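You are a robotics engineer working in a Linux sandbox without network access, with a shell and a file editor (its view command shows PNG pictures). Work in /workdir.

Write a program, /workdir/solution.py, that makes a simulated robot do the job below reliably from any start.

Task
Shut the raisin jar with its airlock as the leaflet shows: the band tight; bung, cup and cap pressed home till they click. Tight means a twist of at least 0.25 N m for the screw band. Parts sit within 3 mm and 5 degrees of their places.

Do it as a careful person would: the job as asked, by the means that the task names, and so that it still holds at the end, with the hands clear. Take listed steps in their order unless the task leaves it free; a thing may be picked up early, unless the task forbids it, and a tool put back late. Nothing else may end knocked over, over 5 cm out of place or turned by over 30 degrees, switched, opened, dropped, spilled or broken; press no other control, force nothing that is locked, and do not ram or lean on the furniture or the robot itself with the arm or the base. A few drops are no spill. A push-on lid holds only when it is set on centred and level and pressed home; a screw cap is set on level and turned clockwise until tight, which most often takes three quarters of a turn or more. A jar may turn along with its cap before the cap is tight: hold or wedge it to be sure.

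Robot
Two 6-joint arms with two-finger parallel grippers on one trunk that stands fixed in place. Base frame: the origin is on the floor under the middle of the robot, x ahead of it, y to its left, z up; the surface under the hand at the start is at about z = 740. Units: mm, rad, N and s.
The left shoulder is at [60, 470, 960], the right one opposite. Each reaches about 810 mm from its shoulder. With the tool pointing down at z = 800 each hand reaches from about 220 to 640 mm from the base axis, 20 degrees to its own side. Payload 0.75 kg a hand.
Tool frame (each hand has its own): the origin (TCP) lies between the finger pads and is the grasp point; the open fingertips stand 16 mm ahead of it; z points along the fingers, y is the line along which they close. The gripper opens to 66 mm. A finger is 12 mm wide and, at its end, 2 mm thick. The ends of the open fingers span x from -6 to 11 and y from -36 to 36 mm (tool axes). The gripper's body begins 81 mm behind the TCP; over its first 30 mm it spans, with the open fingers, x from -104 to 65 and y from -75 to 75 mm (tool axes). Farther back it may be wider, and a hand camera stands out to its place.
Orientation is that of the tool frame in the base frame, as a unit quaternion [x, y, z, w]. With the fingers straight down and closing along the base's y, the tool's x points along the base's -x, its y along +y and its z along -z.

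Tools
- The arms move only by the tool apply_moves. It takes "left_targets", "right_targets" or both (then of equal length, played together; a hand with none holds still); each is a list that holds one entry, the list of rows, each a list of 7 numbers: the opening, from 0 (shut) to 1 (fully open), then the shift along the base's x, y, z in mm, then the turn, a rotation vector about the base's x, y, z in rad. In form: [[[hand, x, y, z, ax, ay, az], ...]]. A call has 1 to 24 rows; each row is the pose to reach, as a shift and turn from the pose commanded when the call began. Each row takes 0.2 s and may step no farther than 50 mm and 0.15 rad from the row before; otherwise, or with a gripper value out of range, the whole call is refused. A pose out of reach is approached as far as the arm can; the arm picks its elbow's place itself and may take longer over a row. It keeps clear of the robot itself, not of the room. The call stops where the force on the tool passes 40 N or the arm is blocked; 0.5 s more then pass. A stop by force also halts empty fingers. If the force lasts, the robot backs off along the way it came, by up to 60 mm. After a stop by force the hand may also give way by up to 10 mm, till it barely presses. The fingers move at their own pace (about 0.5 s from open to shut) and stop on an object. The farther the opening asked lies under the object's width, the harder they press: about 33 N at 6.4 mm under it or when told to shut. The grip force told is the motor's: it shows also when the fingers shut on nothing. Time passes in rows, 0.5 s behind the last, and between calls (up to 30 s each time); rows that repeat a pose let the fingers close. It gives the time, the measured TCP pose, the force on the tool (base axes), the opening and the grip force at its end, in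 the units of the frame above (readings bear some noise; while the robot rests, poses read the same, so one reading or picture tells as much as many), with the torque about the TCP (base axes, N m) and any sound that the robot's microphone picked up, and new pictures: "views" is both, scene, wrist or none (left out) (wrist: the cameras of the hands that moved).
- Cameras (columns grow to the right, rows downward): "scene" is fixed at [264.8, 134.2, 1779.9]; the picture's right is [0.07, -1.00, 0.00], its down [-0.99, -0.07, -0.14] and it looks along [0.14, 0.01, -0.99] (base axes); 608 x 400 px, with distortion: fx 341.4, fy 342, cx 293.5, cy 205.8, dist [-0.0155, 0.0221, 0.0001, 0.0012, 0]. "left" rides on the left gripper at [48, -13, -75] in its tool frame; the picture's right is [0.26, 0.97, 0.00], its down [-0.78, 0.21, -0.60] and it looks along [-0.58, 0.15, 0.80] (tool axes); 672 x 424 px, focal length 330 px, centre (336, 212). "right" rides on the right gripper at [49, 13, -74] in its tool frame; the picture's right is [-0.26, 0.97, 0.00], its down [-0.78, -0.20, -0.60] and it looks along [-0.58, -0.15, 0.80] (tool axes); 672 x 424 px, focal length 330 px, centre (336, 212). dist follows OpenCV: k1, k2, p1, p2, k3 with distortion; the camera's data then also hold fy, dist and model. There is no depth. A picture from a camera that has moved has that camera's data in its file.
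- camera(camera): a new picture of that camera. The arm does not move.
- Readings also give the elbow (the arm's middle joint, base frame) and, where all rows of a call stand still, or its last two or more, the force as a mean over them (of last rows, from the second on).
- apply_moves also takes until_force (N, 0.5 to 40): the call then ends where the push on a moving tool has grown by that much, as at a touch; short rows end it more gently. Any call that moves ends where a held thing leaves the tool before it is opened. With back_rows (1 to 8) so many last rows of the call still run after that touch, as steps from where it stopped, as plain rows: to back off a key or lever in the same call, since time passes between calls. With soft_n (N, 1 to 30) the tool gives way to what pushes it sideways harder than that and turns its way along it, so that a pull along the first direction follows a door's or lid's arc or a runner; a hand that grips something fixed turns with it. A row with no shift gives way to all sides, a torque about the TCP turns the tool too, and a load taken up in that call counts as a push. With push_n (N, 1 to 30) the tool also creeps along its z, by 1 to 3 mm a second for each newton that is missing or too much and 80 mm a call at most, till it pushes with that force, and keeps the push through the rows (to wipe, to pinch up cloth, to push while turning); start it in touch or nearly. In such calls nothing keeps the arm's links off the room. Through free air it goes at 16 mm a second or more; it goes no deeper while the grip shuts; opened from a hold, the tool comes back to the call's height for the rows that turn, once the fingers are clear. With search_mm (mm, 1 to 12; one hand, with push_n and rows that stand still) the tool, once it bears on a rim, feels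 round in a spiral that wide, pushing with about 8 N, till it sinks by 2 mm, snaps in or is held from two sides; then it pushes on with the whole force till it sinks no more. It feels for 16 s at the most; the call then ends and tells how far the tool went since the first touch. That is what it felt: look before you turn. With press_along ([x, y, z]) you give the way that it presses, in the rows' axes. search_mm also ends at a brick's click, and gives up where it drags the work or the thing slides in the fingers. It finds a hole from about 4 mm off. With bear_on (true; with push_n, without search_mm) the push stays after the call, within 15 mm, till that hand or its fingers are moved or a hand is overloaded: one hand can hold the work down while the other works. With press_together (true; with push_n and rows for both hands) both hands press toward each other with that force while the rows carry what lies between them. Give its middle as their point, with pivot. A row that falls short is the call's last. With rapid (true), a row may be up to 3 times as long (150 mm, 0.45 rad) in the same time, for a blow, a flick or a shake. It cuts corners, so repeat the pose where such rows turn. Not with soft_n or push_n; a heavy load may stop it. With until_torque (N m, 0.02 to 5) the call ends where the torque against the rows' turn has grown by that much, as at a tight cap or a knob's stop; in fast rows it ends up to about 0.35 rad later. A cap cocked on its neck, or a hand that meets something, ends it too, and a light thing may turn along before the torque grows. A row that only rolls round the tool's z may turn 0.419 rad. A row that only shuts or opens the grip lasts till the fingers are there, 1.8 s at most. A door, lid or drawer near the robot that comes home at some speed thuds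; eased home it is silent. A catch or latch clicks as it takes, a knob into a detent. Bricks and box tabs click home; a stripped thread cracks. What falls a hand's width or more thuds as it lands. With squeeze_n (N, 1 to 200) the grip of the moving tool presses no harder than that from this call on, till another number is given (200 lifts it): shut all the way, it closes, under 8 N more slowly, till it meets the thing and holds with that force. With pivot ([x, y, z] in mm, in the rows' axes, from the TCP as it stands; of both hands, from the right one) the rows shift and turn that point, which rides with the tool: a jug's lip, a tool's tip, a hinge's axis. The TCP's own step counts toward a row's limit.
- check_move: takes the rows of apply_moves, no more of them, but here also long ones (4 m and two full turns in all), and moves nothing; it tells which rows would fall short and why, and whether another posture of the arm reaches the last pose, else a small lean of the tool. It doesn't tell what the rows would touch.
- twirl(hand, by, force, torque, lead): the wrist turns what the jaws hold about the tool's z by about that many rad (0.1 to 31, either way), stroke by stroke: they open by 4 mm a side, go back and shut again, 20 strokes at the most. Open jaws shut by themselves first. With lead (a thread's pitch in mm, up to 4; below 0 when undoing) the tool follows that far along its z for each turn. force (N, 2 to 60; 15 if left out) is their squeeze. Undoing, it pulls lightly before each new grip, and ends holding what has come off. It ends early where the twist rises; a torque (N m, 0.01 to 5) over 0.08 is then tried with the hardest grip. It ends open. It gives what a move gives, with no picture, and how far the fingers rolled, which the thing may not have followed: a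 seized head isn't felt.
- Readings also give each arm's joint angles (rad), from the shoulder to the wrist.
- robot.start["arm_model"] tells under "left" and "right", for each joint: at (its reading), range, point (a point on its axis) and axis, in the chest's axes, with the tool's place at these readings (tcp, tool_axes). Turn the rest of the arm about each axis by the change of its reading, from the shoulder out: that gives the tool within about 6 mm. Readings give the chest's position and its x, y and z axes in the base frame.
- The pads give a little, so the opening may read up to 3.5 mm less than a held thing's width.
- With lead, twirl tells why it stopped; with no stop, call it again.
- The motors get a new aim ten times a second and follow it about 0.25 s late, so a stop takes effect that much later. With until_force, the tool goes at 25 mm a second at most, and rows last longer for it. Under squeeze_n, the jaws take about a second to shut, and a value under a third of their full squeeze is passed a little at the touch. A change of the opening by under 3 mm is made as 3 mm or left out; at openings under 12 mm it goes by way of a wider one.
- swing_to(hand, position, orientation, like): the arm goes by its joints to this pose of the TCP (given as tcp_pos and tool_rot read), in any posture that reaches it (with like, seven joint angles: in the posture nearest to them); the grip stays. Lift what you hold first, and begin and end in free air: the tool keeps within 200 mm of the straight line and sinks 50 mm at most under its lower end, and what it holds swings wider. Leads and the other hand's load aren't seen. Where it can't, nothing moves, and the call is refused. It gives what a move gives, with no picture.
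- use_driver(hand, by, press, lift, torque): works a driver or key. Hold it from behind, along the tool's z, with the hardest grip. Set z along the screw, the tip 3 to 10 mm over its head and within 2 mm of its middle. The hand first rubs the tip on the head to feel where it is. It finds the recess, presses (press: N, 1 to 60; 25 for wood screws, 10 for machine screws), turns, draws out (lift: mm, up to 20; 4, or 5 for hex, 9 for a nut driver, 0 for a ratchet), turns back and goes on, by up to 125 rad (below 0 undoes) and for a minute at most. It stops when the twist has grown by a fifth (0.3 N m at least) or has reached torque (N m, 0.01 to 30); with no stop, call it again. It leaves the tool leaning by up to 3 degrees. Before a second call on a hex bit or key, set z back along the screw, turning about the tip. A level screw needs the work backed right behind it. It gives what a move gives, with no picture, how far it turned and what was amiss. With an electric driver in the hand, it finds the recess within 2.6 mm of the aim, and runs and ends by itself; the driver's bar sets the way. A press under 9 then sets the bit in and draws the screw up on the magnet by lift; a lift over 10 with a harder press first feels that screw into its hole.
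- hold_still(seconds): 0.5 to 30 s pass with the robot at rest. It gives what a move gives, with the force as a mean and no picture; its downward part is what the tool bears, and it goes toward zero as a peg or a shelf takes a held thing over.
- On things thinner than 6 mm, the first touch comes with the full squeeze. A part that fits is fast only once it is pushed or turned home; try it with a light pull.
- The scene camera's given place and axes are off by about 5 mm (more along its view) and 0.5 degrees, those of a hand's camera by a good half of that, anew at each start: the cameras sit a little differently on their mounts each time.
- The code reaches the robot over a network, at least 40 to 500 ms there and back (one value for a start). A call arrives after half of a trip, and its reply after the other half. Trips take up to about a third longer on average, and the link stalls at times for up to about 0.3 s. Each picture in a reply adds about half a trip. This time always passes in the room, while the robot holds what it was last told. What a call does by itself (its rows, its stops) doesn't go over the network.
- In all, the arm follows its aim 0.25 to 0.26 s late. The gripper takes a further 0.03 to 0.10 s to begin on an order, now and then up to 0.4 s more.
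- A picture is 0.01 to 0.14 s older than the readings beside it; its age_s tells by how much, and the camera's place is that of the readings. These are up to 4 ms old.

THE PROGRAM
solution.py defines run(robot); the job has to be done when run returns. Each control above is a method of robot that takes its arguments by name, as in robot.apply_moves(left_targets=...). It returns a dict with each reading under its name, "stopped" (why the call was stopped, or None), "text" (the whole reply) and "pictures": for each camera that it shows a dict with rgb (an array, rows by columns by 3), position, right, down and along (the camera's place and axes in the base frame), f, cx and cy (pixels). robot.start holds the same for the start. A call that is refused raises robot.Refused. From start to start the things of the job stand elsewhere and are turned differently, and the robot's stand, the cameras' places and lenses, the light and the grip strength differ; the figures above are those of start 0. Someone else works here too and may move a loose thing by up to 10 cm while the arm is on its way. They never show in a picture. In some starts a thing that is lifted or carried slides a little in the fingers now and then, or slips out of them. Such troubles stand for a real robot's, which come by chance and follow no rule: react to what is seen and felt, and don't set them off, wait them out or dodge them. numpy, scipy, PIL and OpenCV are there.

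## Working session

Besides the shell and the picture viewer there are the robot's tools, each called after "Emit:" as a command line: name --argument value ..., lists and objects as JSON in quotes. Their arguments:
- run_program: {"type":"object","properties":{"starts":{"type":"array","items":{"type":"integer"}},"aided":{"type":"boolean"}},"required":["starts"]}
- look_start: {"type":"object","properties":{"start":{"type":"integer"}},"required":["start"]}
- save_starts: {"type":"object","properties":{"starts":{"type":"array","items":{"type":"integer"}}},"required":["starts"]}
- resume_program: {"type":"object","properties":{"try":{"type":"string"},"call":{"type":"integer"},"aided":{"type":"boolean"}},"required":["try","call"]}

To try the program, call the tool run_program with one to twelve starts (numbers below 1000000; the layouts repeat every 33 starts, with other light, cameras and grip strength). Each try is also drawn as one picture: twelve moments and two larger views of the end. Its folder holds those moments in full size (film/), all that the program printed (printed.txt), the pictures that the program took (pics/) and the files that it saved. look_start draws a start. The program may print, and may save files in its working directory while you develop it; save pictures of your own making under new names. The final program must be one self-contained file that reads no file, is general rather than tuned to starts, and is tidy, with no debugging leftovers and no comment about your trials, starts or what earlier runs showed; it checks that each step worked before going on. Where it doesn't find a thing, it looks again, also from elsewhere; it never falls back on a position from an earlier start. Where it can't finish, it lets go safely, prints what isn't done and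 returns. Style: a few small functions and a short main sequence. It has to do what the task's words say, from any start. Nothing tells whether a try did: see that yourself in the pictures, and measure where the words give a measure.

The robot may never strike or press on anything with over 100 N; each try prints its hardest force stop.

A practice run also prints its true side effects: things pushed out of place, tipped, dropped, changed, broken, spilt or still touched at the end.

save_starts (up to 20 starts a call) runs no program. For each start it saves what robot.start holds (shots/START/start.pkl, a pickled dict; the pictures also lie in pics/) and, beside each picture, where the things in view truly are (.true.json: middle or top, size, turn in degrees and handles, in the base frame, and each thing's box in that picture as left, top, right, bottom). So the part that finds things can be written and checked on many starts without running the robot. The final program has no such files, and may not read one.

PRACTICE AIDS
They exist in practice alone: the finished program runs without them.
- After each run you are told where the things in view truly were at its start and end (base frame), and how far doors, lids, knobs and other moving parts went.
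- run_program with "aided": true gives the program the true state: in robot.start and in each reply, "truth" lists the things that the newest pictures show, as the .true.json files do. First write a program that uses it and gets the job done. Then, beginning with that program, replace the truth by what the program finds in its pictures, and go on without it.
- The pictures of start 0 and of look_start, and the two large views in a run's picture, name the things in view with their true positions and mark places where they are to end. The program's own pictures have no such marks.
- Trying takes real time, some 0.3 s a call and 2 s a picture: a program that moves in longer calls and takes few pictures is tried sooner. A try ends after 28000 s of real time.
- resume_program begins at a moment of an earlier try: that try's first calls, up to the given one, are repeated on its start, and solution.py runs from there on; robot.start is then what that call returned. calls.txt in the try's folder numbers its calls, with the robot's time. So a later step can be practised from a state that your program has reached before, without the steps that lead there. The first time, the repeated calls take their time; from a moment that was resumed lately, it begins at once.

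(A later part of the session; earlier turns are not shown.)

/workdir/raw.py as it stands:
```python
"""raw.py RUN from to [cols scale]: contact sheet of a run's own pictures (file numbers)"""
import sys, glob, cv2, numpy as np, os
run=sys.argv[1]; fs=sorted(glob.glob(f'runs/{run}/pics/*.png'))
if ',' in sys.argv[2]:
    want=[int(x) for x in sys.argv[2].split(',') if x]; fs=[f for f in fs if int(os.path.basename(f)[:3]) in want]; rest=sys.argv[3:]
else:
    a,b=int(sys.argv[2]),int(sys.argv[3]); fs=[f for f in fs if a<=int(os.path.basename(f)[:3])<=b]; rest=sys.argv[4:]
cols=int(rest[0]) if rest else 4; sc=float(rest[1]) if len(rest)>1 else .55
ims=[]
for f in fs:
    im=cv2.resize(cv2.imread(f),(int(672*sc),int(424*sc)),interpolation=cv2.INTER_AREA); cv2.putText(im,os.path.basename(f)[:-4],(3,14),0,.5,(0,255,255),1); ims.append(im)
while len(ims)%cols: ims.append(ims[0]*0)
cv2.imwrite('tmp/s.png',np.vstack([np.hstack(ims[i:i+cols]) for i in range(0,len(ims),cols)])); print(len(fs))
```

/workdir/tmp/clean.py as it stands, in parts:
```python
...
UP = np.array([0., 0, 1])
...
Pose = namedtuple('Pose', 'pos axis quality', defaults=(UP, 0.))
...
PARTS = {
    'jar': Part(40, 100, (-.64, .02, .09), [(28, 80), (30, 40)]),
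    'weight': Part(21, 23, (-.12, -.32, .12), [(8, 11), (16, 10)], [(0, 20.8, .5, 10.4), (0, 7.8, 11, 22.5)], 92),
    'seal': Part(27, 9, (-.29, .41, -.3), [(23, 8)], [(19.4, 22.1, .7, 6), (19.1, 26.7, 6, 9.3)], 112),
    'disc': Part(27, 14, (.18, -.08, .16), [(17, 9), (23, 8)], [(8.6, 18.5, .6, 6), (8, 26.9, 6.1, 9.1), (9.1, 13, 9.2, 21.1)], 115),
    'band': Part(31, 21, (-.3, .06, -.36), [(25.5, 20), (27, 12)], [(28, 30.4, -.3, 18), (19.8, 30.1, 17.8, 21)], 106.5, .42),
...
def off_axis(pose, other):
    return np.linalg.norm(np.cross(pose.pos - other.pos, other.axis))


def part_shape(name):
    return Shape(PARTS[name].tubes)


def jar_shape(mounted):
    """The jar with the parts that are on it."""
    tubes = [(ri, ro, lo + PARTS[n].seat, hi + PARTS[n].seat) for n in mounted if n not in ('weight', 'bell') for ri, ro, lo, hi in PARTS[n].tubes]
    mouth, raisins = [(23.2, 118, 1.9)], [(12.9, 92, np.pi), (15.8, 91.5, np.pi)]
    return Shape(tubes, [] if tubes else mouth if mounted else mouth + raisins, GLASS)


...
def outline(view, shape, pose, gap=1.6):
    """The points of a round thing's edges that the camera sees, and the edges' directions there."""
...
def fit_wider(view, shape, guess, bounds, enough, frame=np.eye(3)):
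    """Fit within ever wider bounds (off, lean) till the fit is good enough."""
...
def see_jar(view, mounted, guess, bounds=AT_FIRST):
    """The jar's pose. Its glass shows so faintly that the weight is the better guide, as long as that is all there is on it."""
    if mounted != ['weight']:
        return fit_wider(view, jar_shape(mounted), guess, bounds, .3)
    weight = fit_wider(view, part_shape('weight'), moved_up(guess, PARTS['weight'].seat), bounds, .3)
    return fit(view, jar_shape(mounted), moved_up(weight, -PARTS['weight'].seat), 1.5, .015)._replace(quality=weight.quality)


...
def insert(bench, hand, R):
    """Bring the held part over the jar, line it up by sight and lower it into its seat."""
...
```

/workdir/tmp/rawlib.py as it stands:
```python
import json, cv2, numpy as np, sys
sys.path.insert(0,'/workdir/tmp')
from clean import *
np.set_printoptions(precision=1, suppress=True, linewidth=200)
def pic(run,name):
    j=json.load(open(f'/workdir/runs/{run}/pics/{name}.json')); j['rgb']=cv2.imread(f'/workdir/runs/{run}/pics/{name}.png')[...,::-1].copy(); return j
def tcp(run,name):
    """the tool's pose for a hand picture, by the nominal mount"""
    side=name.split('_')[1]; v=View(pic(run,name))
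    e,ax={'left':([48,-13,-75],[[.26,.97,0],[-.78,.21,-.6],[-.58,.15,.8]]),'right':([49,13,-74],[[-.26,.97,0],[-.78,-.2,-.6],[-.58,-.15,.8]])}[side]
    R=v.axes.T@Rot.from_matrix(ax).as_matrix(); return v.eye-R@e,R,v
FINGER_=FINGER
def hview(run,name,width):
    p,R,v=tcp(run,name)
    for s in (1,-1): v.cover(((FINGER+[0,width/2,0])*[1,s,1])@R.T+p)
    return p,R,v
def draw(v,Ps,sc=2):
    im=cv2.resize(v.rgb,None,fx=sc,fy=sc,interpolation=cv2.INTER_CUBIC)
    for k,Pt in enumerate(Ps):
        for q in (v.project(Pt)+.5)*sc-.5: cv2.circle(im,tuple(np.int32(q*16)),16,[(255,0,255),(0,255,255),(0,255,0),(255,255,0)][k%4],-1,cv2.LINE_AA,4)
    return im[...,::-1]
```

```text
truly, at the start (base frame, mm): raisin jar middle [494.0, -156.0, 799.0], turned -48.0 degrees; stoneware weight middle [396.0, -215.0, 752.0], turned -106.0 degrees; jar seal middle [249.0, -111.0, 745.0], turned 75.0 degrees; lid disc middle [530.0, 79.0, 750.0], turned -115.0 degrees; airlock bell middle [445.0, -42.0, 755.0], turned 88.0 degrees; screw band middle [334.0, -74.0, 750.0], turned -95.0 degrees; bored bung middle [324.0, -4.0, 749.0], turned -89.0 degrees; airlock cup middle [327.0, -260.0, 756.0], turned -109.0 degrees; vent cap middle [254.0, -205.0, 746.0], turned -64.0 degrees; dried starter pack middle [285.0, 175.0, 748.0], turned -4.0 degrees; salt pack middle [395.0, 175.0, 748.0], turned 5.0 degrees; airlock block middle [490.0, -270.0, 750.0], turned -90.0 degrees; brown mailer right inner wall middle [351.0, 279.0, 741.0], turned to -0.0 degrees (shut 90.0, open 0.0); malt tin middle [495.0, 180.0, 748.0], turned -90.0 degrees; brown mailer right wall top middle [351.0, 312.0, 741.0], turned to -0.0 degrees (shut 90.0, open 0.0); brown mailer right outer wall middle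 [351.0, 346.0, 741.0], turned to -0.0 degrees (shut 90.0, open 0.0)
truly, at the end (base frame, mm): raisin jar middle [483.0, -176.0, 799.0], turned -108.0 degrees; lid disc middle [483.0, -176.0, 866.0], turned 135.0 degrees; screw band middle [483.0, -176.0, 857.0], turned -42.0 degrees; bored bung middle [483.0, -176.0, 876.0], turned -116.0 degrees; airlock cup middle [483.0, -176.0, 909.0], turned -116.0 degrees; vent cap middle [483.0, -176.0, 945.0], turned -168.0 degrees; brown mailer left front ear middle [270.0, 582.0, 741.0], turned to -0.0 degrees (shut 90.0, open 0.0); brown mailer left outer wall middle [351.0, 594.0, 741.0], turned to -0.0 degrees (shut 90.0, open 0.0); brown mailer left wall top middle [351.0, 628.0, 741.0], turned to -0.0 degrees (shut 90.0, open 0.0); brown mailer front wall middle [269.0, 470.0, 741.0], turned to 0.0 degrees (shut 90.0, open 0.0); brown mailer middle [351.0, 470.0, 741.0], turned -90.0 degrees; brown mailer left inner wall middle [351.0, 661.0, 741.0], turned to -0.0 degrees (shut 90.0, open 0.0); brown mailer left back ear middle [432.0, 582.0, 741.0], turned to 0.0 degrees (shut 90.0, open 0.0); brown mailer back wall middle [433.0, 470.0, 741.0], turned to -0.0 degrees (shut 90.0, open 0.0); mill deck middle [440.0, -693.0, 758.0], turned -90.0 degrees; brown mailer right front ear middle [270.0, 358.0, 741.0], turned to -0.0 degrees (shut 90.0, open 0.0)
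truly, parts that move: brown mailer right inner wall turns from 90 (shut) to 0 (open) degrees: -0 at the start, -0 to -0 on the way, -0 at the end; brown mailer right wall top turns from 90 (shut) to 0 (open) degrees: -0 at the start, -0 to -0 on the way, -0 at the end; brown mailer right outer wall turns from 90 (shut) to 0 (open) degrees: -0 at the start, -0 to -0 on the way, -0 at the end; brown mailer left outer wall turns from 90 (shut) to 0 (open) degrees: -0 at the start, -0 to -0 on the way, -0 at the end; brown mailer left wall top turns from 90 (shut) to 0 (open) degrees: -0 at the start, -0 to -0 on the way, -0 at the end; brown mailer front wall turns from 90 (shut) to 0 (open) degrees: 0 at the start, 0 to 0 on the way, 0 at the end; brown mailer left inner wall turns from 90 (shut) to 0 (open) degrees: -0 at the start, -0 to -0 on the way, -0 at the end; brown mailer left back ear turns from 90 (shut) to 0 (open) degrees: 0 at the start, 0 to 0 on the way, 0 at the end
the weight is not where it seemed to be
stopped in row 4 (right hand): the held thing left the tool

start 1045: the program ran to its end; ended at 1093 s after 643 calls; force stops 0; side effects: none; picture: runs/057_start1045/film.png
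truly, at the start (base frame, mm): raisin jar middle [558.0, -95.0, 799.0], turned -110.0 degrees; stoneware weight middle [590.0, 103.0, 752.0], turned -163.0 degrees; jar seal middle [402.0, -102.0, 745.0], turned -6.0 degrees; lid disc middle [500.0, -252.0, 750.0], turned 67.0 degrees; airlock bell middle [395.0, 77.0, 755.0], turned 94.0 degrees; screw band middle [350.0, -248.0, 750.0], turned 151.0 degrees; bored bung middle [571.0, 23.0, 749.0], turned 132.0 degrees; airlock cup middle [381.0, 23.0, 756.0], turned -161.0 degrees; vent cap middle [593.0, -334.0, 746.0], turned 86.0 degrees; dried starter pack middle [385.0, 175.0, 748.0], turned -4.0 degrees; salt pack middle [495.0, 175.0, 748.0], turned 5.0 degrees; airlock block middle [590.0, -270.0, 750.0], turned -90.0 degrees; brown mailer right inner wall middle [451.0, 279.0, 741.0], turned to -0.0 degrees (shut 90.0, open 0.0); brown mailer right wall top middle [451.0, 312.0, 741.0], turned to -0.0 degrees (shut 90.0, open 0.0); brown mailer right front ear middle [370.0, 358.0, 741.0], turned to -0.0 degrees (shut 90.0, open 0.0); malt tin middle [595.0, 180.0, 748.0], turned -90.0 degrees
truly, at the end (base frame, mm): raisin jar middle [344.0, -111.0, 799.0], turned 168.0 degrees; lid disc middle [345.0, -110.0, 866.0], turned 11.0 degrees; screw band middle [344.0, -111.0, 857.0], turned -104.0 degrees; bored bung middle [345.0, -110.0, 876.0], turned 122.0 degrees; airlock cup middle [345.0, -110.0, 909.0], turned -101.0 degrees; vent cap middle [345.0, -110.0, 944.0], turned 38.0 degrees; brown mailer left front ear middle [370.0, 582.0, 741.0], turned to -0.0 degrees (shut 90.0, open 0.0); brown mailer front wall middle [369.0, 470.0, 741.0], turned to 0.0 degrees (shut 90.0, open 0.0); brown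 mailer left outer wall middle [451.0, 594.0, 741.0], turned to -0.0 degrees (shut 90.0, open 0.0); brown mailer left wall top middle [451.0, 628.0, 741.0], turned to -0.0 degrees (shut 90.0, open 0.0); brown mailer middle [451.0, 470.0, 741.0], turned -90.0 degrees; brown mailer left inner wall middle [451.0, 661.0, 741.0], turned to -0.0 degrees (shut 90.0, open 0.0); brown mailer right front ear middle [370.0, 358.0, 741.0], turned to -0.0 degrees (shut 90.0, open 0.0); brown mailer left back ear middle [532.0, 582.0, 741.0], turned to 0.0 degrees (shut 90.0, open 0.0); brown mailer back wall middle [533.0, 470.0, 741.0], turned to -0.0 degrees (shut 90.0, open 0.0); brown mailer right outer wall middle [451.0, 346.0, 741.0], turned to -0.0 degrees (shut 90.0, open 0.0)
truly, parts that move: brown mailer right inner wall turns from 90 (shut) to 0 (open) degrees: -0 at the start, -0 to -0 on the way, -0 at the end; brown mailer right wall top turns from 90 (shut) to 0 (open) degrees: -0 at the start, -0 to -0 on the way, -0 at the end; brown mailer right front ear turns from 90 (shut) to 0 (open) degrees: -0 at the start, -0 to -0 on the way, -0 at the end; brown mailer left front ear turns from 90 (shut) to 0 (open) degrees: -0 at the start, -0 to -0 on the way, -0 at the end; brown mailer front wall turns from 90 (shut) to 0 (open) degrees: 0 at the start, 0 to 0 on the way, 0 at the end; brown mailer left outer wall turns from 90 (shut) to 0 (open) degrees: -0 at the start, -0 to -0 on the way, -0 at the end; brown mailer left wall top turns from 90 (shut) to 0 (open) degrees: -0 at the start, -0 to -0 on the way, -0 at the end; brown mailer left inner wall turns from 90 (shut) to 0 (open) degrees: -0 at the start, -0 to -0 on the way, -0 at the end

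start 1046: the program ran to its end; ended at 1355 s after 695 calls; force stops 0; side effects: none; picture: runs/057_start1046/film.png
truly, at the start (base frame, mm): raisin jar middle [553.0, -89.0, 799.0], turned -106.0 degrees; stoneware weight middle [378.0, -226.0, 752.0], turned 15.0 degrees; jar seal middle [506.0, 38.0, 745.0], turned -67.0 degrees; lid disc middle [593.0, 25.0, 750.0], turned 174.0 degrees; airlock bell middle [446.0, -227.0, 755.0], turned 57.0 degrees; screw band middle [454.0, -329.0, 750.0], turned 88.0 degrees; bored bung middle [353.0, -10.0, 749.0], turned -28.0 degrees; airlock cup middle [601.0, -225.0, 756.0], turned 50.0 degrees; vent cap middle [377.0, -313.0, 746.0], turned 167.0 degrees; dried starter pack middle [385.0, 175.0, 748.0], turned -4.0 degrees; salt pack middle [495.0, 175.0, 748.0], turned 5.0 degrees; brown mailer right inner wall middle [451.0, 279.0, 741.0], turned to -0.0 degrees (shut 90.0, open 0.0); malt tin middle [595.0, 180.0, 748.0], turned -90.0 degrees; brown mailer right wall top middle [451.0, 312.0, 741.0], turned to -0.0 degrees (shut 90.0, open 0.0); airlock block middle [590.0, -270.0, 750.0], turned -90.0 degrees; brown mailer right front ear middle [370.0, 358.0, 741.0], turned to -0.0 degrees (shut 90.0, open 0.0)
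truly, at the end (base frame, mm): raisin jar middle [414.0, -147.0, 799.0], turned -159.0 degrees; stoneware weight middle [416.0, -148.0, 844.0], turned -21.0 degrees; jar seal middle [415.0, -147.0, 857.0], turned -99.0 degrees; lid disc middle [415.0, -147.0, 866.0], turned 123.0 degrees; airlock bell middle [415.0, -146.0, 928.0], turned -136.0 degrees; screw band middle [414.0, -147.0, 857.0], turned -31.0 degrees; bored bung middle [415.0, -147.0, 876.0], turned -39.0 degrees; airlock cup middle [415.0, -147.0, 909.0], turned -170.0 degrees; vent cap middle [415.0, -147.0, 945.0], turned 155.0 degrees; brown mailer left front ear middle [370.0, 582.0, 741.0], turned to -0.0 degrees (shut 90.0, open 0.0); brown mailer front wall middle [369.0, 470.0, 741.0], turned to 0.0 degrees (shut 90.0, open 0.0); brown mailer left outer wall middle [451.0, 594.0, 741.0], turned to -0.0 degrees (shut 90.0, open 0.0); brown mailer left wall top middle [451.0, 628.0, 741.0], turned to -0.0 degrees (shut 90.0, open 0.0); brown mailer middle [451.0, 470.0, 741.0], turned -90.0 degrees; brown mailer left inner wall middle [451.0, 661.0, 741.0], turned to -0.0 degrees (shut 90.0, open 0.0); brown mailer right front ear middle [370.0, 358.0, 741.0], turned to -0.0 degrees (shut 90.0, open 0.0)
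truly, parts that move: brown mailer right inner wall turns from 90 (shut) to 0 (open) degrees: -0 at the start, -0 to -0 on the way, -0 at the end; brown mailer right wall top turns from 90 (shut) to 0 (open) degrees: -0 at the start, -0 to -0 on the way, -0 at the end; brown mailer right front ear turns from 90 (shut) to 0 (open) degrees: -0 at the start, -0 to -0 on the way, -0 at the end; brown mailer front wall turns from 90 (shut) to 0 (open) degrees: 0 at the start, 0 to 0 on the way, 0 at the end; brown mailer left back ear turns from 90 (shut) to 0 (open) degrees: 0 at the start, 0 to 0 on the way, 0 at the end; brown mailer back wall turns from 90 (shut) to 0 (open) degrees: -0 at the start, -0 to -0 on the way, -0 at the end; brown mailer right outer wall turns from 90 (shut) to 0 (open) degrees: -0 at the start, -0 to -0 on the way, -0 at the end; brown mailer left front ear turns from 90 (shut) to 0 (open) degrees: -0 at the start, -0 to -0 on the way, -0 at the end
the disc is not where it seemed to be

start 1047: the program ran to its end; ended at 845 s after 359 calls; force stops 0; side effects: none; picture: runs/057_start1047/film.png
truly, at the start (base frame, mm): raisin jar middle [515.0, 9.0, 799.0], turned 113.0 degrees; stoneware weight middle [386.0, 174.0, 752.0], turned -55.0 degrees; jar seal middle [291.0, 80.0, 745.0], turned -88.0 degrees; lid disc middle [631.0, 151.0, 750.0], turned 124.0 degrees; airlock bell middle [390.0, 14.0, 755.0], turned -20.0 degrees; screw band middle [287.0, -30.0, 750.0], turned 140.0 degrees; bored bung middle [363.0, 61.0, 749.0], turned -97.0 degrees; airlock cup middle [430.0, -103.0, 756.0], turned 155.0 degrees; vent cap middle [278.0, -193.0, 746.0], turned -99.0 degrees; airlock block middle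 [540.0, -170.0, 750.0], turned -90.0 degrees; dried starter pack middle [335.0, 275.0, 748.0], turned -4.0 degrees; salt pack middle [445.0, 275.0, 748.0], turned 5.0 degrees; brown mailer right inner wall middle [401.0, 379.0, 741.0], turned to -0.0 degrees (shut 90.0, open 0.0)
truly, at the end (base frame, mm): raisin jar middle [464.0, 151.0, 799.0], turned 111.0 degrees; stoneware weight middle [465.0, 149.0, 844.0], turned -49.0 degrees; jar seal middle [625.0, 309.0, 745.0], turned 77.0 degrees; lid disc middle [631.0, 151.0, 750.0], turned 124.0 degrees; airlock bell middle [390.0, 14.0, 755.0], turned -20.0 degrees; screw band middle [287.0, -30.0, 750.0], turned 140.0 degrees; bored bung middle [363.0, 61.0, 749.0], turned -97.0 degrees; airlock cup middle [430.0, -103.0, 756.0], turned 155.0 degrees; vent cap middle [278.0, -193.0, 746.0], turned -99.0 degrees; brown mailer front wall middle [319.0, 570.0, 741.0], turned to 0.0 degrees (shut 90.0, open 0.0); brown mailer right front ear middle [320.0, 458.0, 741.0], turned to -0.0 degrees (shut 90.0, open 0.0); brown mailer middle [401.0, 570.0, 741.0], turned -90.0 degrees; brown mailer left front ear middle [320.0, 683.0, 741.0], turned to -0.0 degrees (shut 90.0, open 0.0); brown mailer right outer wall middle [401.0, 446.0, 741.0], turned to -0.0 degrees (shut 90.0, open 0.0); mill deck middle [490.0, -592.0, 758.0], turned -90.0 degrees; brown mailer left outer wall middle [401.0, 694.0, 741.0], turned to -0.0 degrees (shut 90.0, open 0.0)
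truly, parts that move: brown mailer right inner wall turns from 90 (shut) to 0 (open) degrees: -0 at the start, -0 to -0 on the way, -0 at the end; brown mailer front wall turns from 90 (shut) to 0 (open) degrees: 0 at the start, 0 to 0 on the way, 0 at the end; brown mailer right front ear turns from 90 (shut) to 0 (open) degrees: -0 at the start, -0 to -0 on the way, -0 at the end; brown mailer left front ear turns from 90 (shut) to 0 (open) degrees: -0 at the start, -0 to -0 on the way, -0 at the end; brown mailer right outer wall turns from 90 (shut) to 0 (open) degrees: -0 at the start, -0 to -0 on the way, -0 at the end; brown mailer left outer wall turns from 90 (shut) to 0 (open) degrees: -0 at the start, -0 to -0 on the way, -0 at the end; brown mailer right wall top turns from 90 (shut) to 0 (open) degrees: -0 at the start, -0 to -0 on the way, -0 at the end; brown mailer right back ear turns from 90 (shut) to 0 (open) degrees: 0 at the start, 0 to 0 on the way, 0 at the end
the seal is not to be seen on the jar
the seal is not to be seen on the jar
the seal lies another way
the seal lies another way
the seal lies another way
the seal lies another way
the fingers met something by the seal
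the fingers met something by the seal
Not done: seal, disc, band, bung, cup, bell, cap

start 1048: the program ran to its end; ended at 1283 s after 625 calls; force stops 0; side effects: none; picture: runs/057_start1048/film.png
truly, at the start (base frame, mm): raisin jar middle [431.0, -39.0, 799.0], turned -12.0 degrees; stoneware weight middle [561.0, 138.0, 752.0], turned 21.0 degrees; jar seal middle [399.0, -195.0, 745.0], turned 76.0 degrees; lid disc middle [335.0, 63.0, 750.0], turned -72.0 degrees; airlock bell middle [407.0, -117.0, 755.0], turned -49.0 degrees; screw band middle [544.0, 29.0, 750.0], turned 169.0 degrees; bored bung middle [412.0, 91.0, 749.0], turned -126.0 degrees; airlock cup middle [568.0, -52.0, 756.0], turned -178.0 degrees; vent cap middle [324.0, -168.0, 746.0], turned 25.0 degrees; dried starter pack middle [335.0, 275.0, 748.0], turned -4.0 degrees; salt pack middle [445.0, 275.0, 748.0], turned 5.0 degrees; malt tin middle [545.0, 280.0, 748.0], turned -90.0 degrees; airlock block middle [540.0, -170.0, 750.0], turned -90.0 degrees; brown mailer right inner wall middle [401.0, 379.0, 741.0], turned to -0.0 degrees (shut 90.0, open 0.0); brown mailer right wall top middle [401.0, 412.0, 741.0], turned to -0.0 degrees (shut 90.0, open 0.0); leaflet middle [767.0, 15.0, 873.0], turned -93.0 degrees
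truly, at the end (base frame, mm): raisin jar middle [308.0, -76.0, 799.0], turned -42.0 degrees; lid disc middle [308.0, -76.0, 866.0], turned -97.0 degrees; airlock bell middle [307.0, -75.0, 928.0], turned -34.0 degrees; screw band middle [308.0, -76.0, 857.0], turned -65.0 degrees; bored bung middle [308.0, -76.0, 876.0], turned -135.0 degrees; airlock cup middle [308.0, -76.0, 909.0], turned -112.0 degrees; vent cap middle [308.0, -76.0, 944.0], turned 70.0 degrees; brown mailer front wall middle [319.0, 570.0, 741.0], turned to 0.0 degrees (shut 90.0, open 0.0); brown mailer right front ear middle [320.0, 458.0, 741.0], turned to -0.0 degrees (shut 90.0, open 0.0); brown mailer middle [401.0, 570.0, 741.0], turned -90.0 degrees; brown mailer right outer wall middle [401.0, 446.0, 741.0], turned to -0.0 degrees (shut 90.0, open 0.0); brown mailer right wall top middle [401.0, 412.0, 741.0], turned to -0.0 degrees (shut 90.0, open 0.0); mill deck middle [490.0, -592.0, 758.0], turned -90.0 degrees; brown mailer back wall middle [483.0, 570.0, 741.0], turned to -0.0 degrees (shut 90.0, open 0.0); brown mailer right inner wall middle [401.0, 379.0, 741.0], turned to -0.0 degrees (shut 90.0, open 0.0); brown mailer right back ear middle [481.0, 458.0, 741.0], turned to 0.0 degrees (shut 90.0, open 0.0)
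truly, parts that move: brown mailer right inner wall turns from 90 (shut) to 0 (open) degrees: -0 at the start, -0 to -0 on the way, -0 at the end; brown mailer right wall top turns from 90 (shut) to 0 (open) degrees: -0 at the start, -0 to -0 on the way, -0 at the end; brown mailer front wall turns from 90 (shut) to 0 (open) degrees: 0 at the start, 0 to 0 on the way, 0 at the end; brown mailer right front ear turns from 90 (shut) to 0 (open) degrees: -0 at the start, -0 to -0 on the way, -0 at the end; brown mailer right outer wall turns from 90 (shut) to 0 (open) degrees: -0 at the start, -0 to -0 on the way, -0 at the end; brown mailer back wall turns from 90 (shut) to 0 (open) degrees: -0 at the start, -0 to -0 on the way, -0 at the end; brown mailer left front ear turns from 90 (shut) to 0 (open) degrees: -0 at the start, -0 to -0 on the way, -0 at the end; brown mailer left outer wall turns from 90 (shut) to 0 (open) degrees: -0 at the start, -0 to -0 on the way, -0 at the end
the disc is not where it seemed to be

start 1049: the program ran to its end; ended at 1007 s after 579 calls; force stops 0; side effects: none; picture: runs/057_start1049/film.png
truly, at the start (base frame, mm): raisin jar middle [513.0, 140.0, 799.0], turned 93.0 degrees; stoneware weight middle [318.0, 183.0, 752.0], turned 69.0 degrees; jar seal middle [370.0, 4.0, 745.0], turned 80.0 degrees; lid disc middle [343.0, 286.0, 750.0], turned 93.0 degrees; airlock bell middle [563.0, -12.0, 755.0], turned -27.0 degrees; screw band middle [514.0, 247.0, 750.0], turned 105.0 degrees; bored bung middle [274.0, -31.0, 749.0], turned -28.0 degrees; airlock cup middle [633.0, 25.0, 756.0], turned -143.0 degrees; vent cap middle [312.0, -108.0, 746.0], turned 95.0 degrees; airlock block middle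 [540.0, -70.0, 750.0], turned -90.0 degrees; dried starter pack middle [335.0, 375.0, 748.0], turned -4.0 degrees; salt pack middle [445.0, 375.0, 748.0], turned 5.0 degrees; malt tin middle [545.0, 380.0, 748.0], turned -90.0 degrees
truly, at the end (base frame, mm): raisin jar middle [391.0, 153.0, 799.0], turned 39.0 degrees; lid disc middle [391.0, 153.0, 866.0], turned 25.0 degrees; screw band middle [391.0, 153.0, 857.0], turned -165.0 degrees; bored bung middle [391.0, 153.0, 876.0], turned -27.0 degrees; airlock cup middle [391.0, 153.0, 909.0], turned 107.0 degrees; vent cap middle [391.0, 153.0, 944.0], turned 109.0 degrees; brown mailer right front ear middle [320.0, 558.0, 741.0], turned to -0.0 degrees (shut 90.0, open 0.0); brown mailer right outer wall middle [401.0, 546.0, 741.0], turned to -0.0 degrees (shut 90.0, open 0.0); brown mailer right wall top middle [401.0, 512.0, 741.0], turned to -0.0 degrees (shut 90.0, open 0.0); brown mailer front wall middle [319.0, 670.0, 741.0], turned to 0.0 degrees (shut 90.0, open 0.0); brown mailer right inner wall middle [401.0, 479.0, 741.0], turned to -0.0 degrees (shut 90.0, open 0.0); brown mailer middle [401.0, 670.0, 741.0], turned -90.0 degrees; mill deck middle [490.0, -492.0, 758.0], turned -90.0 degrees; dried starter pack middle [335.0, 375.0, 748.0], turned -4.0 degrees; brown mailer right back ear middle [481.0, 558.0, 741.0], turned to 0.0 degrees (shut 90.0, open 0.0); deck rest middle [490.0, -492.0, 746.0], turned -90.0 degrees
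truly, parts that move: brown mailer right front ear turns from 90 (shut) to 0 (open) degrees: -0 at the start, -0 to -0 on the way, -0 at the end; brown mailer right outer wall turns from 90 (shut) to 0 (open) degrees: -0 at the start, -0 to -0 on the way, -0 at the end; brown mailer right wall top turns from 90 (shut) to 0 (open) degrees: -0 at the start, -0 to -0 on the way, -0 at the end; brown mailer front wall turns from 90 (shut) to 0 (open) degrees: 0 at the start, 0 to 0 on the way, 0 at the end; brown mailer right inner wall turns from 90 (shut) to 0 (open) degrees: -0 at the start, -0 to -0 on the way, -0 at the end; brown mailer right back ear turns from 90 (shut) to 0 (open) degrees: 0 at the start, 0 to 0 on the way, 0 at the end
stopped in row 3 (left hand): the held thing left the tool

start 1050: the program ran to its end; ended at 1267 s after 661 calls; force stops 0; side effects: none; picture: runs/057_start1050/film.png
truly, at the start (base frame, mm): raisin jar middle [518.0, 58.0, 799.0], turned -21.0 degrees; stoneware weight middle [346.0, -59.0, 752.0], turned 168.0 degrees; jar seal middle [397.0, 145.0, 745.0], turned -170.0 degrees; lid disc middle [547.0, 184.0, 750.0], turned 30.0 degrees; airlock bell middle [276.0, 72.0, 755.0], turned 13.0 degrees; screw band middle [437.0, -130.0, 750.0], turned -46.0 degrees; bored bung middle [420.0, -33.0, 749.0], turned -98.0 degrees; airlock cup middle [363.0, 24.0, 756.0], turned 174.0 degrees; vent cap middle [265.0, -131.0, 746.0], turned 12.0 degrees; airlock block middle [540.0, -120.0, 750.0], turned -90.0 degrees; dried starter pack middle [335.0, 325.0, 748.0], turned -4.0 degrees; salt pack middle [445.0, 325.0, 748.0], turned 5.0 degrees; brown mailer right inner wall middle [401.0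, 429.0, 741.0], turned to -0.0 degrees (shut 90.0, open 0.0); malt tin middle [545.0, 330.0, 748.0], turned -90.0 degrees
truly, at the end (base frame, mm): raisin jar middle [396.0, 161.0, 799.0], turned -54.0 degrees; lid disc middle [396.0, 161.0, 866.0], turned 57.0 degrees; screw band middle [396.0, 161.0, 857.0], turned -175.0 degrees; bored bung middle [396.0, 161.0, 876.0], turned -79.0 degrees; airlock cup middle [396.0, 161.0, 909.0], turned -161.0 degrees; vent cap middle [397.0, 161.0, 945.0], turned 71.0 degrees; brown mailer right front ear middle [320.0, 508.0, 741.0], turned to -0.0 degrees (shut 90.0, open 0.0); brown mailer front wall middle [319.0, 620.0, 741.0], turned to 0.0 degrees (shut 90.0, open 0.0); brown mailer right outer wall middle [401.0, 496.0, 741.0], turned to -0.0 degrees (shut 90.0, open 0.0); brown mailer middle [401.0, 620.0, 741.0], turned -90.0 degrees; brown mailer right wall top middle [401.0, 462.0, 741.0], turned to -0.0 degrees (shut 90.0, open 0.0); brown mailer right inner wall middle [401.0, 429.0, 741.0], turned to -0.0 degrees (shut 90.0, open 0.0); mill deck middle [490.0, -543.0, 758.0], turned -90.0 degrees; brown mailer left front ear middle [320.0, 732.0, 741.0], turned to -0.0 degrees (shut 90.0, open 0.0); brown mailer right back ear middle [482.0, 508.0, 741.0], turned to 0.0 degrees (shut 90.0, open 0.0); brown mailer back wall middle [483.0, 620.0, 741.0], turned to -0.0 degrees (shut 90.0, open 0.0)
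truly, parts that move: brown mailer right inner wall turns from 90 (shut) to 0 (open) degrees: -0 at the start, -0 to -0 on the way, -0 at the end; brown mailer right front ear turns from 90 (shut) to 0 (open) degrees: -0 at the start, -0 to -0 on the way, -0 at the end; brown mailer front wall turns from 90 (shut) to 0 (open) degrees: 0 at the start, 0 to 0 on the way, 0 at the end; brown mailer right outer wall turns from 90 (shut) to 0 (open) degrees: -0 at the start, -0 to -0 on the way, -0 at the end; brown mailer right wall top turns from 90 (shut) to 0 (open) degrees: -0 at the start, -0 to -0 on the way, -0 at the end; brown mailer right back ear turns from 90 (shut) to 0 (open) degrees: 0 at the start, 0 to 0 on the way, 0 at the end; brown mailer left front ear turns from 90 (shut) to 0 (open) degrees: -0 at the start, -0 to -0 on the way, -0 at the end; brown mailer right lid wing turns from 90 (shut) to 0 (open) degrees: 0 at the start, 0 to 0 on the way, 0 at the end

start 1051: the program ran to its end; ended at 1303 s after 705 calls; force stops 0; side effects: none; picture: runs/057_start1051/film.png
truly, at the start (base frame, mm): raisin jar middle [466.0, -51.0, 799.0], turned -153.0 degrees; stoneware weight middle [320.0, 147.0, 752.0], turned -91.0 degrees; jar seal middle [289.0, -30.0, 745.0], turned 8.0 degrees; lid disc middle [545.0, 67.0, 750.0], turned 57.0 degrees; airlock bell middle [642.0, 88.0, 755.0], turned 72.0 degrees; screw band middle [309.0, -162.0, 750.0], turned -111.0 degrees; bored bung middle [446.0, 99.0, 749.0], turned -110.0 degrees; airlock cup middle [358.0, 18.0, 756.0], turned 92.0 degrees; vent cap middle [413.0, -207.0, 746.0], turned 25.0 degrees; dried starter pack middle [335.0, 275.0, 748.0], turned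 -4.0 degrees; salt pack middle [445.0, 275.0, 748.0], turned 5.0 degrees; airlock block middle [540.0, -170.0, 750.0], turned -90.0 degrees; malt tin middle [545.0, 280.0, 748.0], turned -90.0 degrees; brown mailer right inner wall middle [401.0, 379.0, 741.0], turned to -0.0 degrees (shut 90.0, open 0.0); brown mailer right wall top middle [401.0, 412.0, 741.0], turned to -0.0 degrees (shut 90.0, open 0.0)
truly, at the end (base frame, mm): raisin jar middle [374.0, -69.0, 799.0], turned 128.0 degrees; lid disc middle [374.0, -69.0, 866.0], turned -38.0 degrees; airlock bell middle [372.0, -69.0, 928.0], turned -60.0 degrees; screw band middle [374.0, -69.0, 857.0], turned -89.0 degrees; vent cap middle [374.0, -69.0, 944.0], turned 25.0 degrees; brown mailer front wall middle [319.0, 570.0, 741.0], turned to 0.0 degrees (shut 90.0, open 0.0); brown mailer right front ear middle [320.0, 458.0, 741.0], turned to -0.0 degrees (shut 90.0, open 0.0); brown mailer middle [401.0, 570.0, 741.0], turned -90.0 degrees; brown mailer left front ear middle [320.0, 682.0, 741.0], turned to -0.0 degrees (shut 90.0, open 0.0); brown mailer right outer wall middle [401.0, 446.0, 741.0], turned to -0.0 degrees (shut 90.0, open 0.0); mill deck middle [490.0, -593.0, 758.0], turned -90.0 degrees; brown mailer right wall top middle [401.0, 412.0, 741.0], turned to -0.0 degrees (shut 90.0, open 0.0); brown mailer back wall middle [483.0, 570.0, 741.0], turned to -0.0 degrees (shut 90.0, open 0.0); brown mailer right inner wall middle [401.0, 379.0, 741.0], turned to -0.0 degrees (shut 90.0, open 0.0); brown mailer right back ear middle [482.0, 458.0, 741.0], turned to 0.0 degrees (shut 90.0, open 0.0); brown mailer lid middle [563.0, 570.0, 741.0], turned to -0.0 degrees (shut 90.0, open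 0.0)
truly, parts that move: brown mailer right inner wall turns from 90 (shut) to 0 (open) degrees: -0 at the start, -0 to -0 on the way, -0 at the end; brown mailer right wall top turns from 90 (shut) to 0 (open) degrees: -0 at the start, -0 to -0 on the way, -0 at the end; brown mailer front wall turns from 90 (shut) to 0 (open) degrees: 0 at the start, 0 to 0 on the way, 0 at the end; brown mailer right front ear turns from 90 (shut) to 0 (open) degrees: -0 at the start, -0 to -0 on the way, -0 at the end; brown mailer left front ear turns from 90 (shut) to 0 (open) degrees: -0 at the start, -0 to -0 on the way, -0 at the end; brown mailer right outer wall turns from 90 (shut) to 0 (open) degrees: -0 at the start, -0 to -0 on the way, -0 at the end; brown mailer left outer wall turns from 90 (shut) to 0 (open) degrees: -0 at the start, -0 to -0 on the way, -0 at the end; brown mailer back wall turns from 90 (shut) to 0 (open) degrees: -0 at the start, -0 to -0 on the way, -0 at the end

start 1052: the program ran to its end; ended at 1258 s after 763 calls; force stops 0; side effects: none; picture: runs/057_start1052/film.png
truly, at the start (base frame, mm): raisin jar middle [573.0, -29.0, 799.0], turned 174.0 degrees; stoneware weight middle [514.0, 100.0, 752.0], turned 162.0 degrees; jar seal middle [378.0, 48.0, 745.0], turned 16.0 degrees; lid disc middle [505.0, -200.0, 750.0], turned -34.0 degrees; airlock bell middle [433.0, 173.0, 755.0], turned -60.0 degrees; screw band middle [386.0, -115.0, 750.0], turned 25.0 degrees; bored bung middle [348.0, 160.0, 749.0], turned 144.0 degrees; airlock cup middle [473.0, -46.0, 756.0], turned -104.0 degrees; vent cap middle [407.0, -213.0, 746.0], turned -165.0 degrees; dried starter pack middle [385.0, 275.0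, 748.0], turned -4.0 degrees; salt pack middle [495.0, 275.0, 748.0], turned 5.0 degrees; brown mailer right inner wall middle [451.0, 379.0, 741.0], turned to -0.0 degrees (shut 90.0, open 0.0); airlock block middle [590.0, -170.0, 750.0], turned -90.0 degrees; malt tin middle [595.0, 280.0, 748.0], turned -90.0 degrees; brown mailer right wall top middle [451.0, 412.0, 741.0], turned to -0.0 degrees (shut 90.0, open 0.0); brown mailer right front ear middle [370.0, 458.0, 741.0], turned to -0.0 degrees (shut 90.0, open 0.0)
truly, at the end (base frame, mm): raisin jar middle [345.0, -65.0, 799.0], turned 142.0 degrees; lid disc middle [346.0, -65.0, 866.0], turned -64.0 degrees; airlock bell middle [348.0, -64.0, 928.0], turned 144.0 degrees; screw band middle [345.0, -65.0, 857.0], turned -159.0 degrees; bored bung middle [346.0, -65.0, 876.0], turned 122.0 degrees; airlock cup middle [346.0, -65.0, 909.0], turned 164.0 degrees; vent cap middle [346.0, -65.0, 944.0], turned -174.0 degrees; brown mailer front wall middle [369.0, 570.0, 741.0], turned to 0.0 degrees (shut 90.0, open 0.0); brown mailer right front ear middle [370.0, 458.0, 741.0], turned to -0.0 degrees (shut 90.0, open 0.0); brown mailer left front ear middle [370.0, 682.0, 741.0], turned to -0.0 degrees (shut 90.0, open 0.0); brown mailer middle [451.0, 570.0, 741.0], turned -90.0 degrees; brown mailer right outer wall middle [451.0, 446.0, 741.0], turned to -0.0 degrees (shut 90.0, open 0.0); brown mailer left outer wall middle [451.0, 694.0, 741.0], turned to -0.0 degrees (shut 90.0, open 0.0); brown mailer right wall top middle [451.0, 412.0, 741.0], turned to -0.0 degrees (shut 90.0, open 0.0); mill deck middle [540.0, -593.0, 758.0], turned -90.0 degrees; brown mailer right inner wall middle [451.0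, 379.0, 741.0], turned to -0.0 degrees (shut 90.0, open 0.0)
truly, parts that move: brown mailer right inner wall turns from 90 (shut) to 0 (open) degrees: -0 at the start, -0 to -0 on the way, -0 at the end; brown mailer right wall top turns from 90 (shut) to 0 (open) degrees: -0 at the start, -0 to -0 on the way, -0 at the end; brown mailer right front ear turns from 90 (shut) to 0 (open) degrees: -0 at the start, -0 to -0 on the way, -0 at the end; brown mailer front wall turns from 90 (shut) to 0 (open) degrees: 0 at the start, 0 to 0 on the way, 0 at the end; brown mailer left front ear turns from 90 (shut) to 0 (open) degrees: -0 at the start, -0 to -0 on the way, -0 at the end; brown mailer right outer wall turns from 90 (shut) to 0 (open) degrees: -0 at the start, -0 to -0 on the way, -0 at the end; brown mailer left outer wall turns from 90 (shut) to 0 (open) degrees: -0 at the start, -0 to -0 on the way, -0 at the end; brown mailer right back ear turns from 90 (shut) to 0 (open) degrees: 0 at the start, 0 to 0 on the way, 0 at the end
the disc is not where it seemed to be
```

```bash
cd /workdir; ls runs/057_start1047/pics/*.png | xargs -n1 basename | cut -d. -f1 | tr '\n' ' '; python3 raw.py 057_start1047 125 215 5 .42
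```

```text
000_left 000_right 000_scene 002_left 004_right 005_scene 006_scene 011_left 015_left 018_left 023_left 038_scene 039_scene 044_left 046_left 050_left 056_left 058_left 061_left 063_left 076_left 083_scene 089_left 093_scene 099_left 103_left 105_left 108_left 114_left 117_left 120_left 125_left 131_scene 137_left 138_left 141_left 155_left 168_left 172_scene 177_left 181_scene 185_left 189_scene 194_left 197_left 199_left 205_left 223_scene 227_left 230_left 236_left 254_scene 259_left 264_scene 269_left 272_left 274_left 284_left 303_scene 307_left 311_scene 317_left 320_left 328_left 345_scene 350_left 355_scene 359_left 362_left 366_left 379_scene 383_left 386_left 389_left 16
```

View /workdir/tmp/s.png

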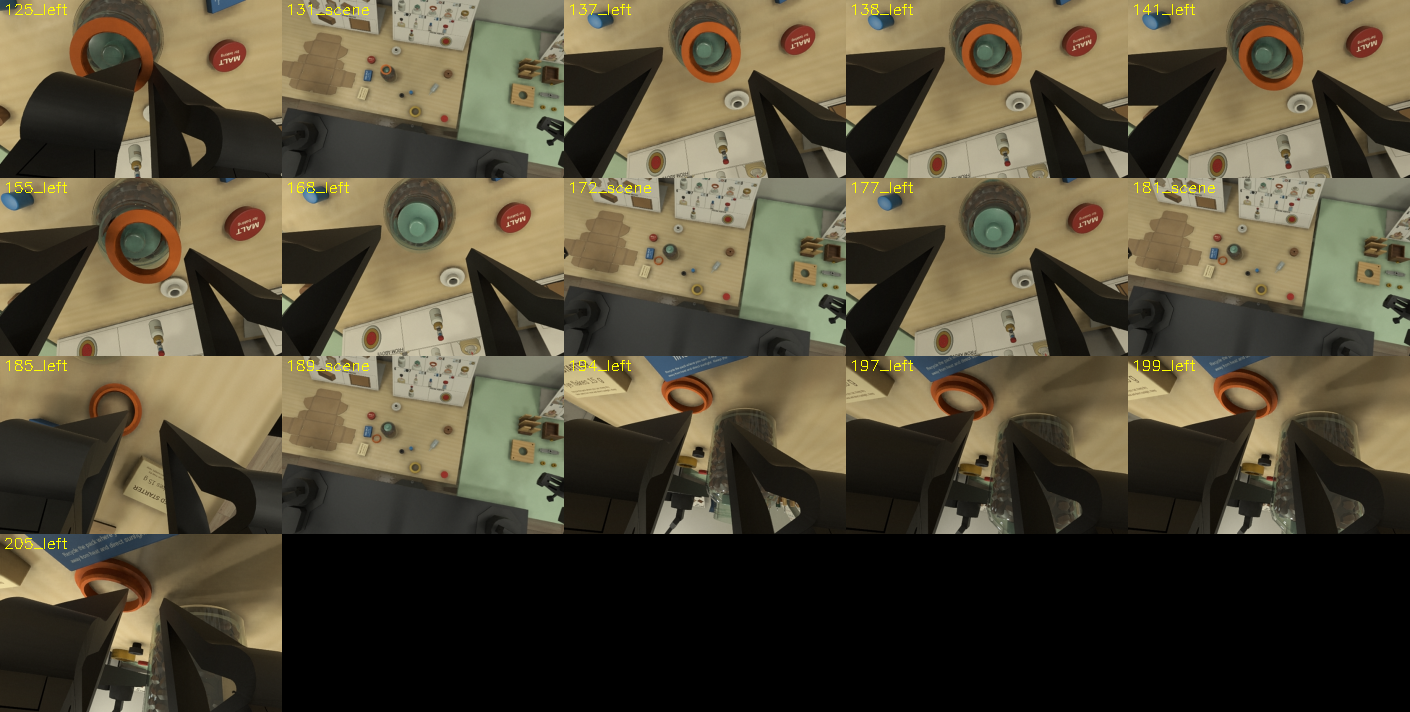

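```bash
cd /workdir && python3 raw.py 057_start1047 114,120,125,137,141,155 2 1.0 && sed -n '/^\(1[12345][0-9]\) /p' runs/057_start1047/calls.txt | sed -n '1,45p' | tr '\n' ';'
```

```text
6
110 182.7 s camera;111 186.7 s apply_moves;112 191.6 s apply_moves;113 192.6 s apply_moves;114 194.3 s apply_moves;115 194.4 s camera;116 204.9 s camera;117 208.5 s apply_moves;118 208.5 s camera;119 209.9 s apply_moves;120 210.9 s apply_moves;121 211.9 s apply_moves;122 212.9 s apply_moves;123 213.8 s apply_moves;124 214.6 s apply_moves;125 215.4 s apply_moves;126 216.2 s apply_moves;127 216.9 s apply_moves;128 217.7 s apply_moves;129 218.5 s apply_moves;130 219.3 s apply_moves;131 219.3 s camera;132 220.2 s apply_moves;133 225.8 s apply_moves;134 226.8 s apply_moves;135 229.8 s apply_moves;136 235.3 s apply_moves;137 236.3 s apply_moves;138 237.7 s apply_moves;139 238.5 s apply_moves;140 241.8 s apply_moves;141 243.6 s apply_moves;142 243.7 s camera;143 264.5 s apply_moves;144 265.3 s swing_to;145 265.4 s camera;146 268.9 s apply_moves;147 273.7 s apply_moves;148 274.7 s apply_moves;149 276.5 s apply_moves;150 276.6 s camera;151 297.9 s apply_moves;152 298.8 s swing_to;153 298.8 s camera;154 304.9 s apply_moves;
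```

View /workdir/tmp/s.png

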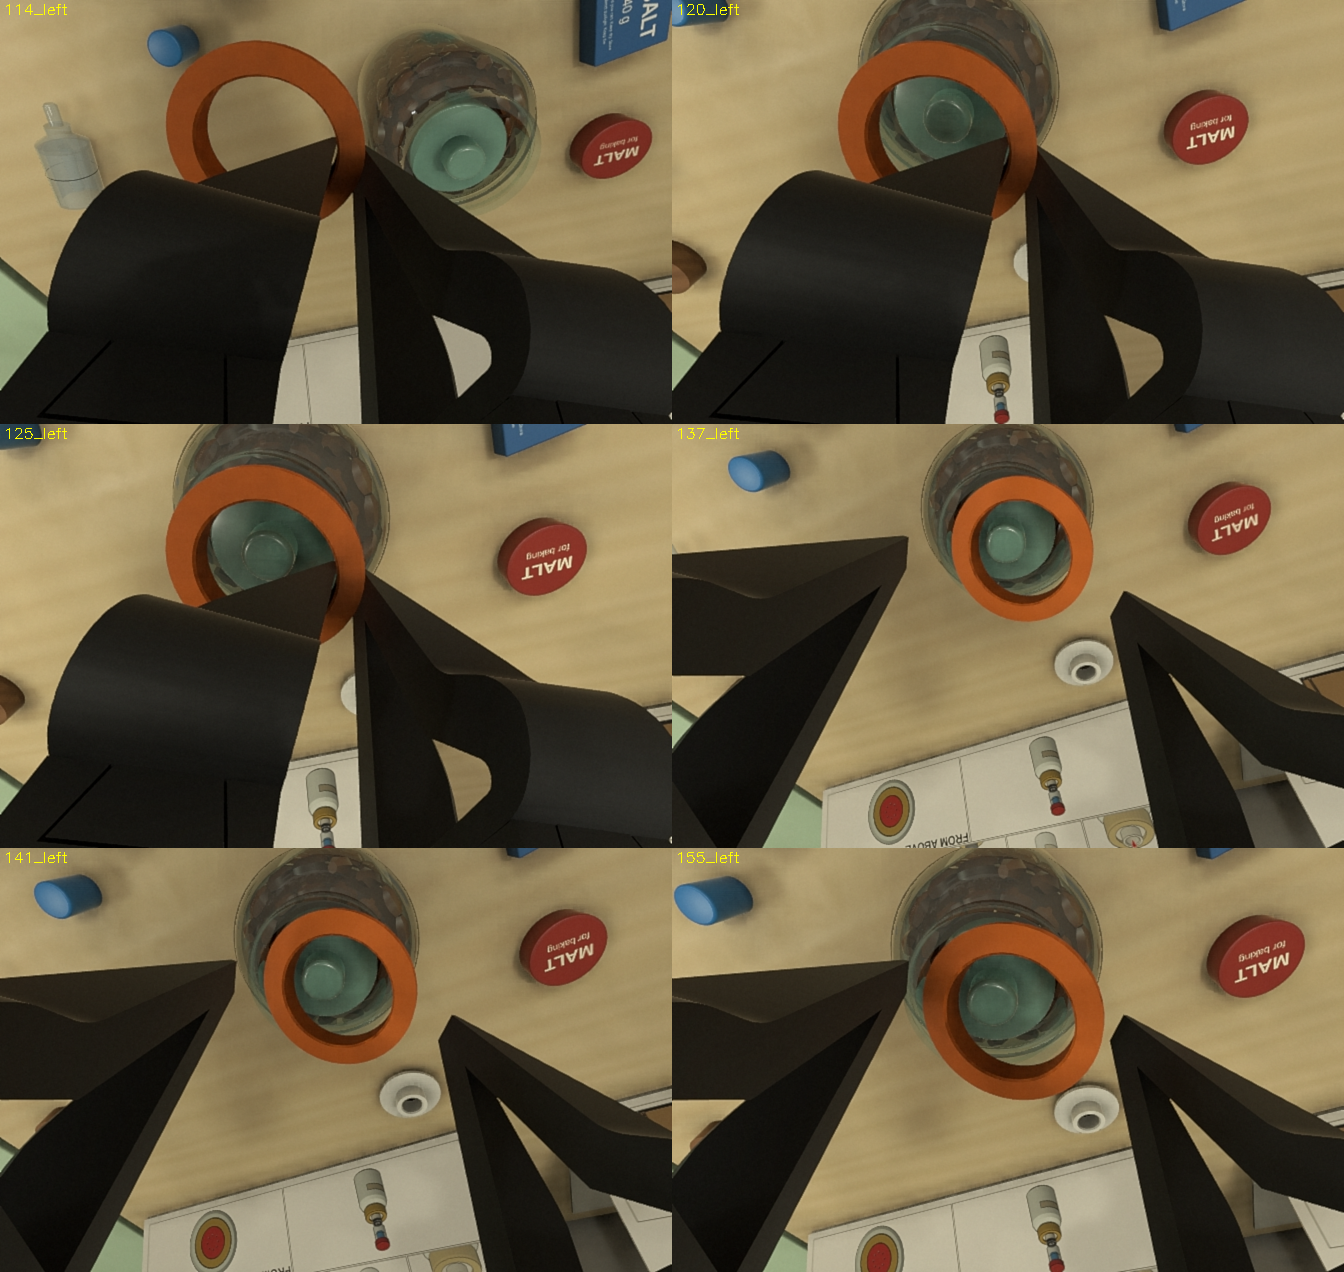

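```bash
cd /workdir && cat > tmp/f1047.py <<'E'
import sys; sys.path.insert(0,'/workdir/tmp')
from rawlib import *
run='057_start1047'; ims=[]
jar=Pose(np.array([464.,151,740]))
for name,w in (('114_left',7.6),('117_left',7.6),('120_left',7.6),('125_left',7.6),('137_left',66),('138_left',66),('141_left',66),('155_left',66),('168_left',66)):
    p,R,v=hview(run,name,w)
    if w<10: g=Pose(p+R@[2,-22.5,14]*np.array([1,1,1])-4.5*UP); g2=Pose(p+R@[2,22.5,14]-4.5*UP)
    else: g=g2=Pose(jar.pos+112*UP,jar.axis)
    s=max((fit_wider(v,part_shape('seal'),x,[((14,14,7),.06),((12,12,5),.16),((22,22,10),.05)],.44) for x in (g,g2)),key=lambda s:s.quality)
    if s.quality>.3: v.solids=[(PARTS['seal'].tubes,s)]
    js=[see_jar(v,['weight'],x) for x in (jar,Pose(s.pos-112*UP))]; j=max(js,key=lambda j:j.quality); jar=j
    d=s.pos-j.pos-112*j.axis
    print(name,'tcp',p,'seal',s.pos,np.degrees(s.axis[:2]),f'q{s.quality:.2f}','jar',j.pos+112*j.axis,np.degrees(j.axis[:2]),[round(x.quality,2) for x in js],'rel',d,'tool',R.T@d,f'off {off_axis(s,j):.1f}')
    ims.append(draw(v,[outline(v,part_shape('seal'),s)[0],outline(v,jar_shape(['weight']),j)[0]],1)[:300,130:580])
cv2.imwrite('tmp/s.png',np.vstack([np.hstack(ims[i:i+3]) for i in (0,3,6)]))
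E
python3 tmp/f1047.py; grep -h "DOWN seal" runs/04[127]*/out.txt | cut -c1-130 | awk '{print $5,$7,$9,$10,$12,$14}' | head -70 | column -c 200
```

```text
114_left tcp [434.5 102.4 900. ] seal [421.5  85.8 884. ] [-1.3 -0.9] q0.49 jar [459.5 150.8 851.3] [0.  0.4] [np.float64(0.44), np.float64(0.12)] rel [-37.9 -65.   32.6] tool [  3.7 -75.5 -32. ] off 75.5
117_left tcp [472.5 168.1 881.4] seal [459.2 151.6 865.6] [-0.8 -0.9] q0.50 jar [466.7 149.7 852.3] [0.1 0.4] [np.float64(0.39), np.float64(0.34)] rel [-7.5  2.  13.3] tool [  7.9  -1.9 -13.1] off 7.7
120_left tcp [480.2 167.1 883.6] seal [467.  150.4 867.9] [-0.7 -0.5] q0.49 jar [466.9 149.1 851.6] [0.1 0.5] [np.float64(0.4), np.float64(0.33)] rel [ 0.1  1.3 16.2] tool [  0.9   0.9 -16.2] off 1.1
125_left tcp [480.4 167.6 872.3] seal [467.2 150.9 856.7] [-0.8 -0.3] q0.51 jar [467.  149.2 851.3] [0.1 0.5] [np.float64(0.45), np.float64(0.32)] rel [0.2 1.7 5.4] tool [ 0.7  1.5 -5.4] off 1.6
137_left tcp [466.5 150.4 905.4] seal [469.1 155.4 855.9] [-10.8 -11.3] q0.47 jar [465.6 149.5 851.3] [-0.3  0.6] [np.float64(0.53), np.float64(0.46)] rel [3.5 5.9 4.6] tool [ 0.5  6.8 -4.6] off 6.8
138_left tcp [466.4 152.  902.9] seal [469.2 155.8 856.1] [-10.8 -11.9] q0.48 jar [466.  149.6 851.1] [-0.7  0.7] [np.float64(0.49), np.float64(0.39)] rel [3.3 6.2 5. ] tool [ 0.8  6.9 -5. ] off 7.0
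141_left tcp [467.7 154.5 892.7] seal [469.1 155.8 855.9] [-10.7 -11.8] q0.45 jar [465.7 150.  850.9] [-0.7  0.8] [np.float64(0.45), np.float64(0.4)] rel [3.4 5.9 5. ] tool [ 0.4  6.7 -5. ] off 6.7
155_left tcp [468.6 154.  872.1] seal [469.  155.8 855.8] [-11.3 -11.7] q0.44 jar [465.5 149.9 852.1] [-0.5  1. ] [np.float64(0.43), np.float64(0.39)] rel [3.4 5.9 3.7] tool [ 0.5  6.8 -3.7] off 6.8
168_left tcp [468.5 153.5 906.2] seal [463.3 149.  845.5] [-0.1  0.7] q0.31 jar [468.3 145.9 845.4] [-0.  -0.1] [np.float64(0.37), np.float64(0.4)] rel [-5.1  3.1  0.1] tool [ 6.  -0.3 -0.2] off 6.0bash: column: command not found
```

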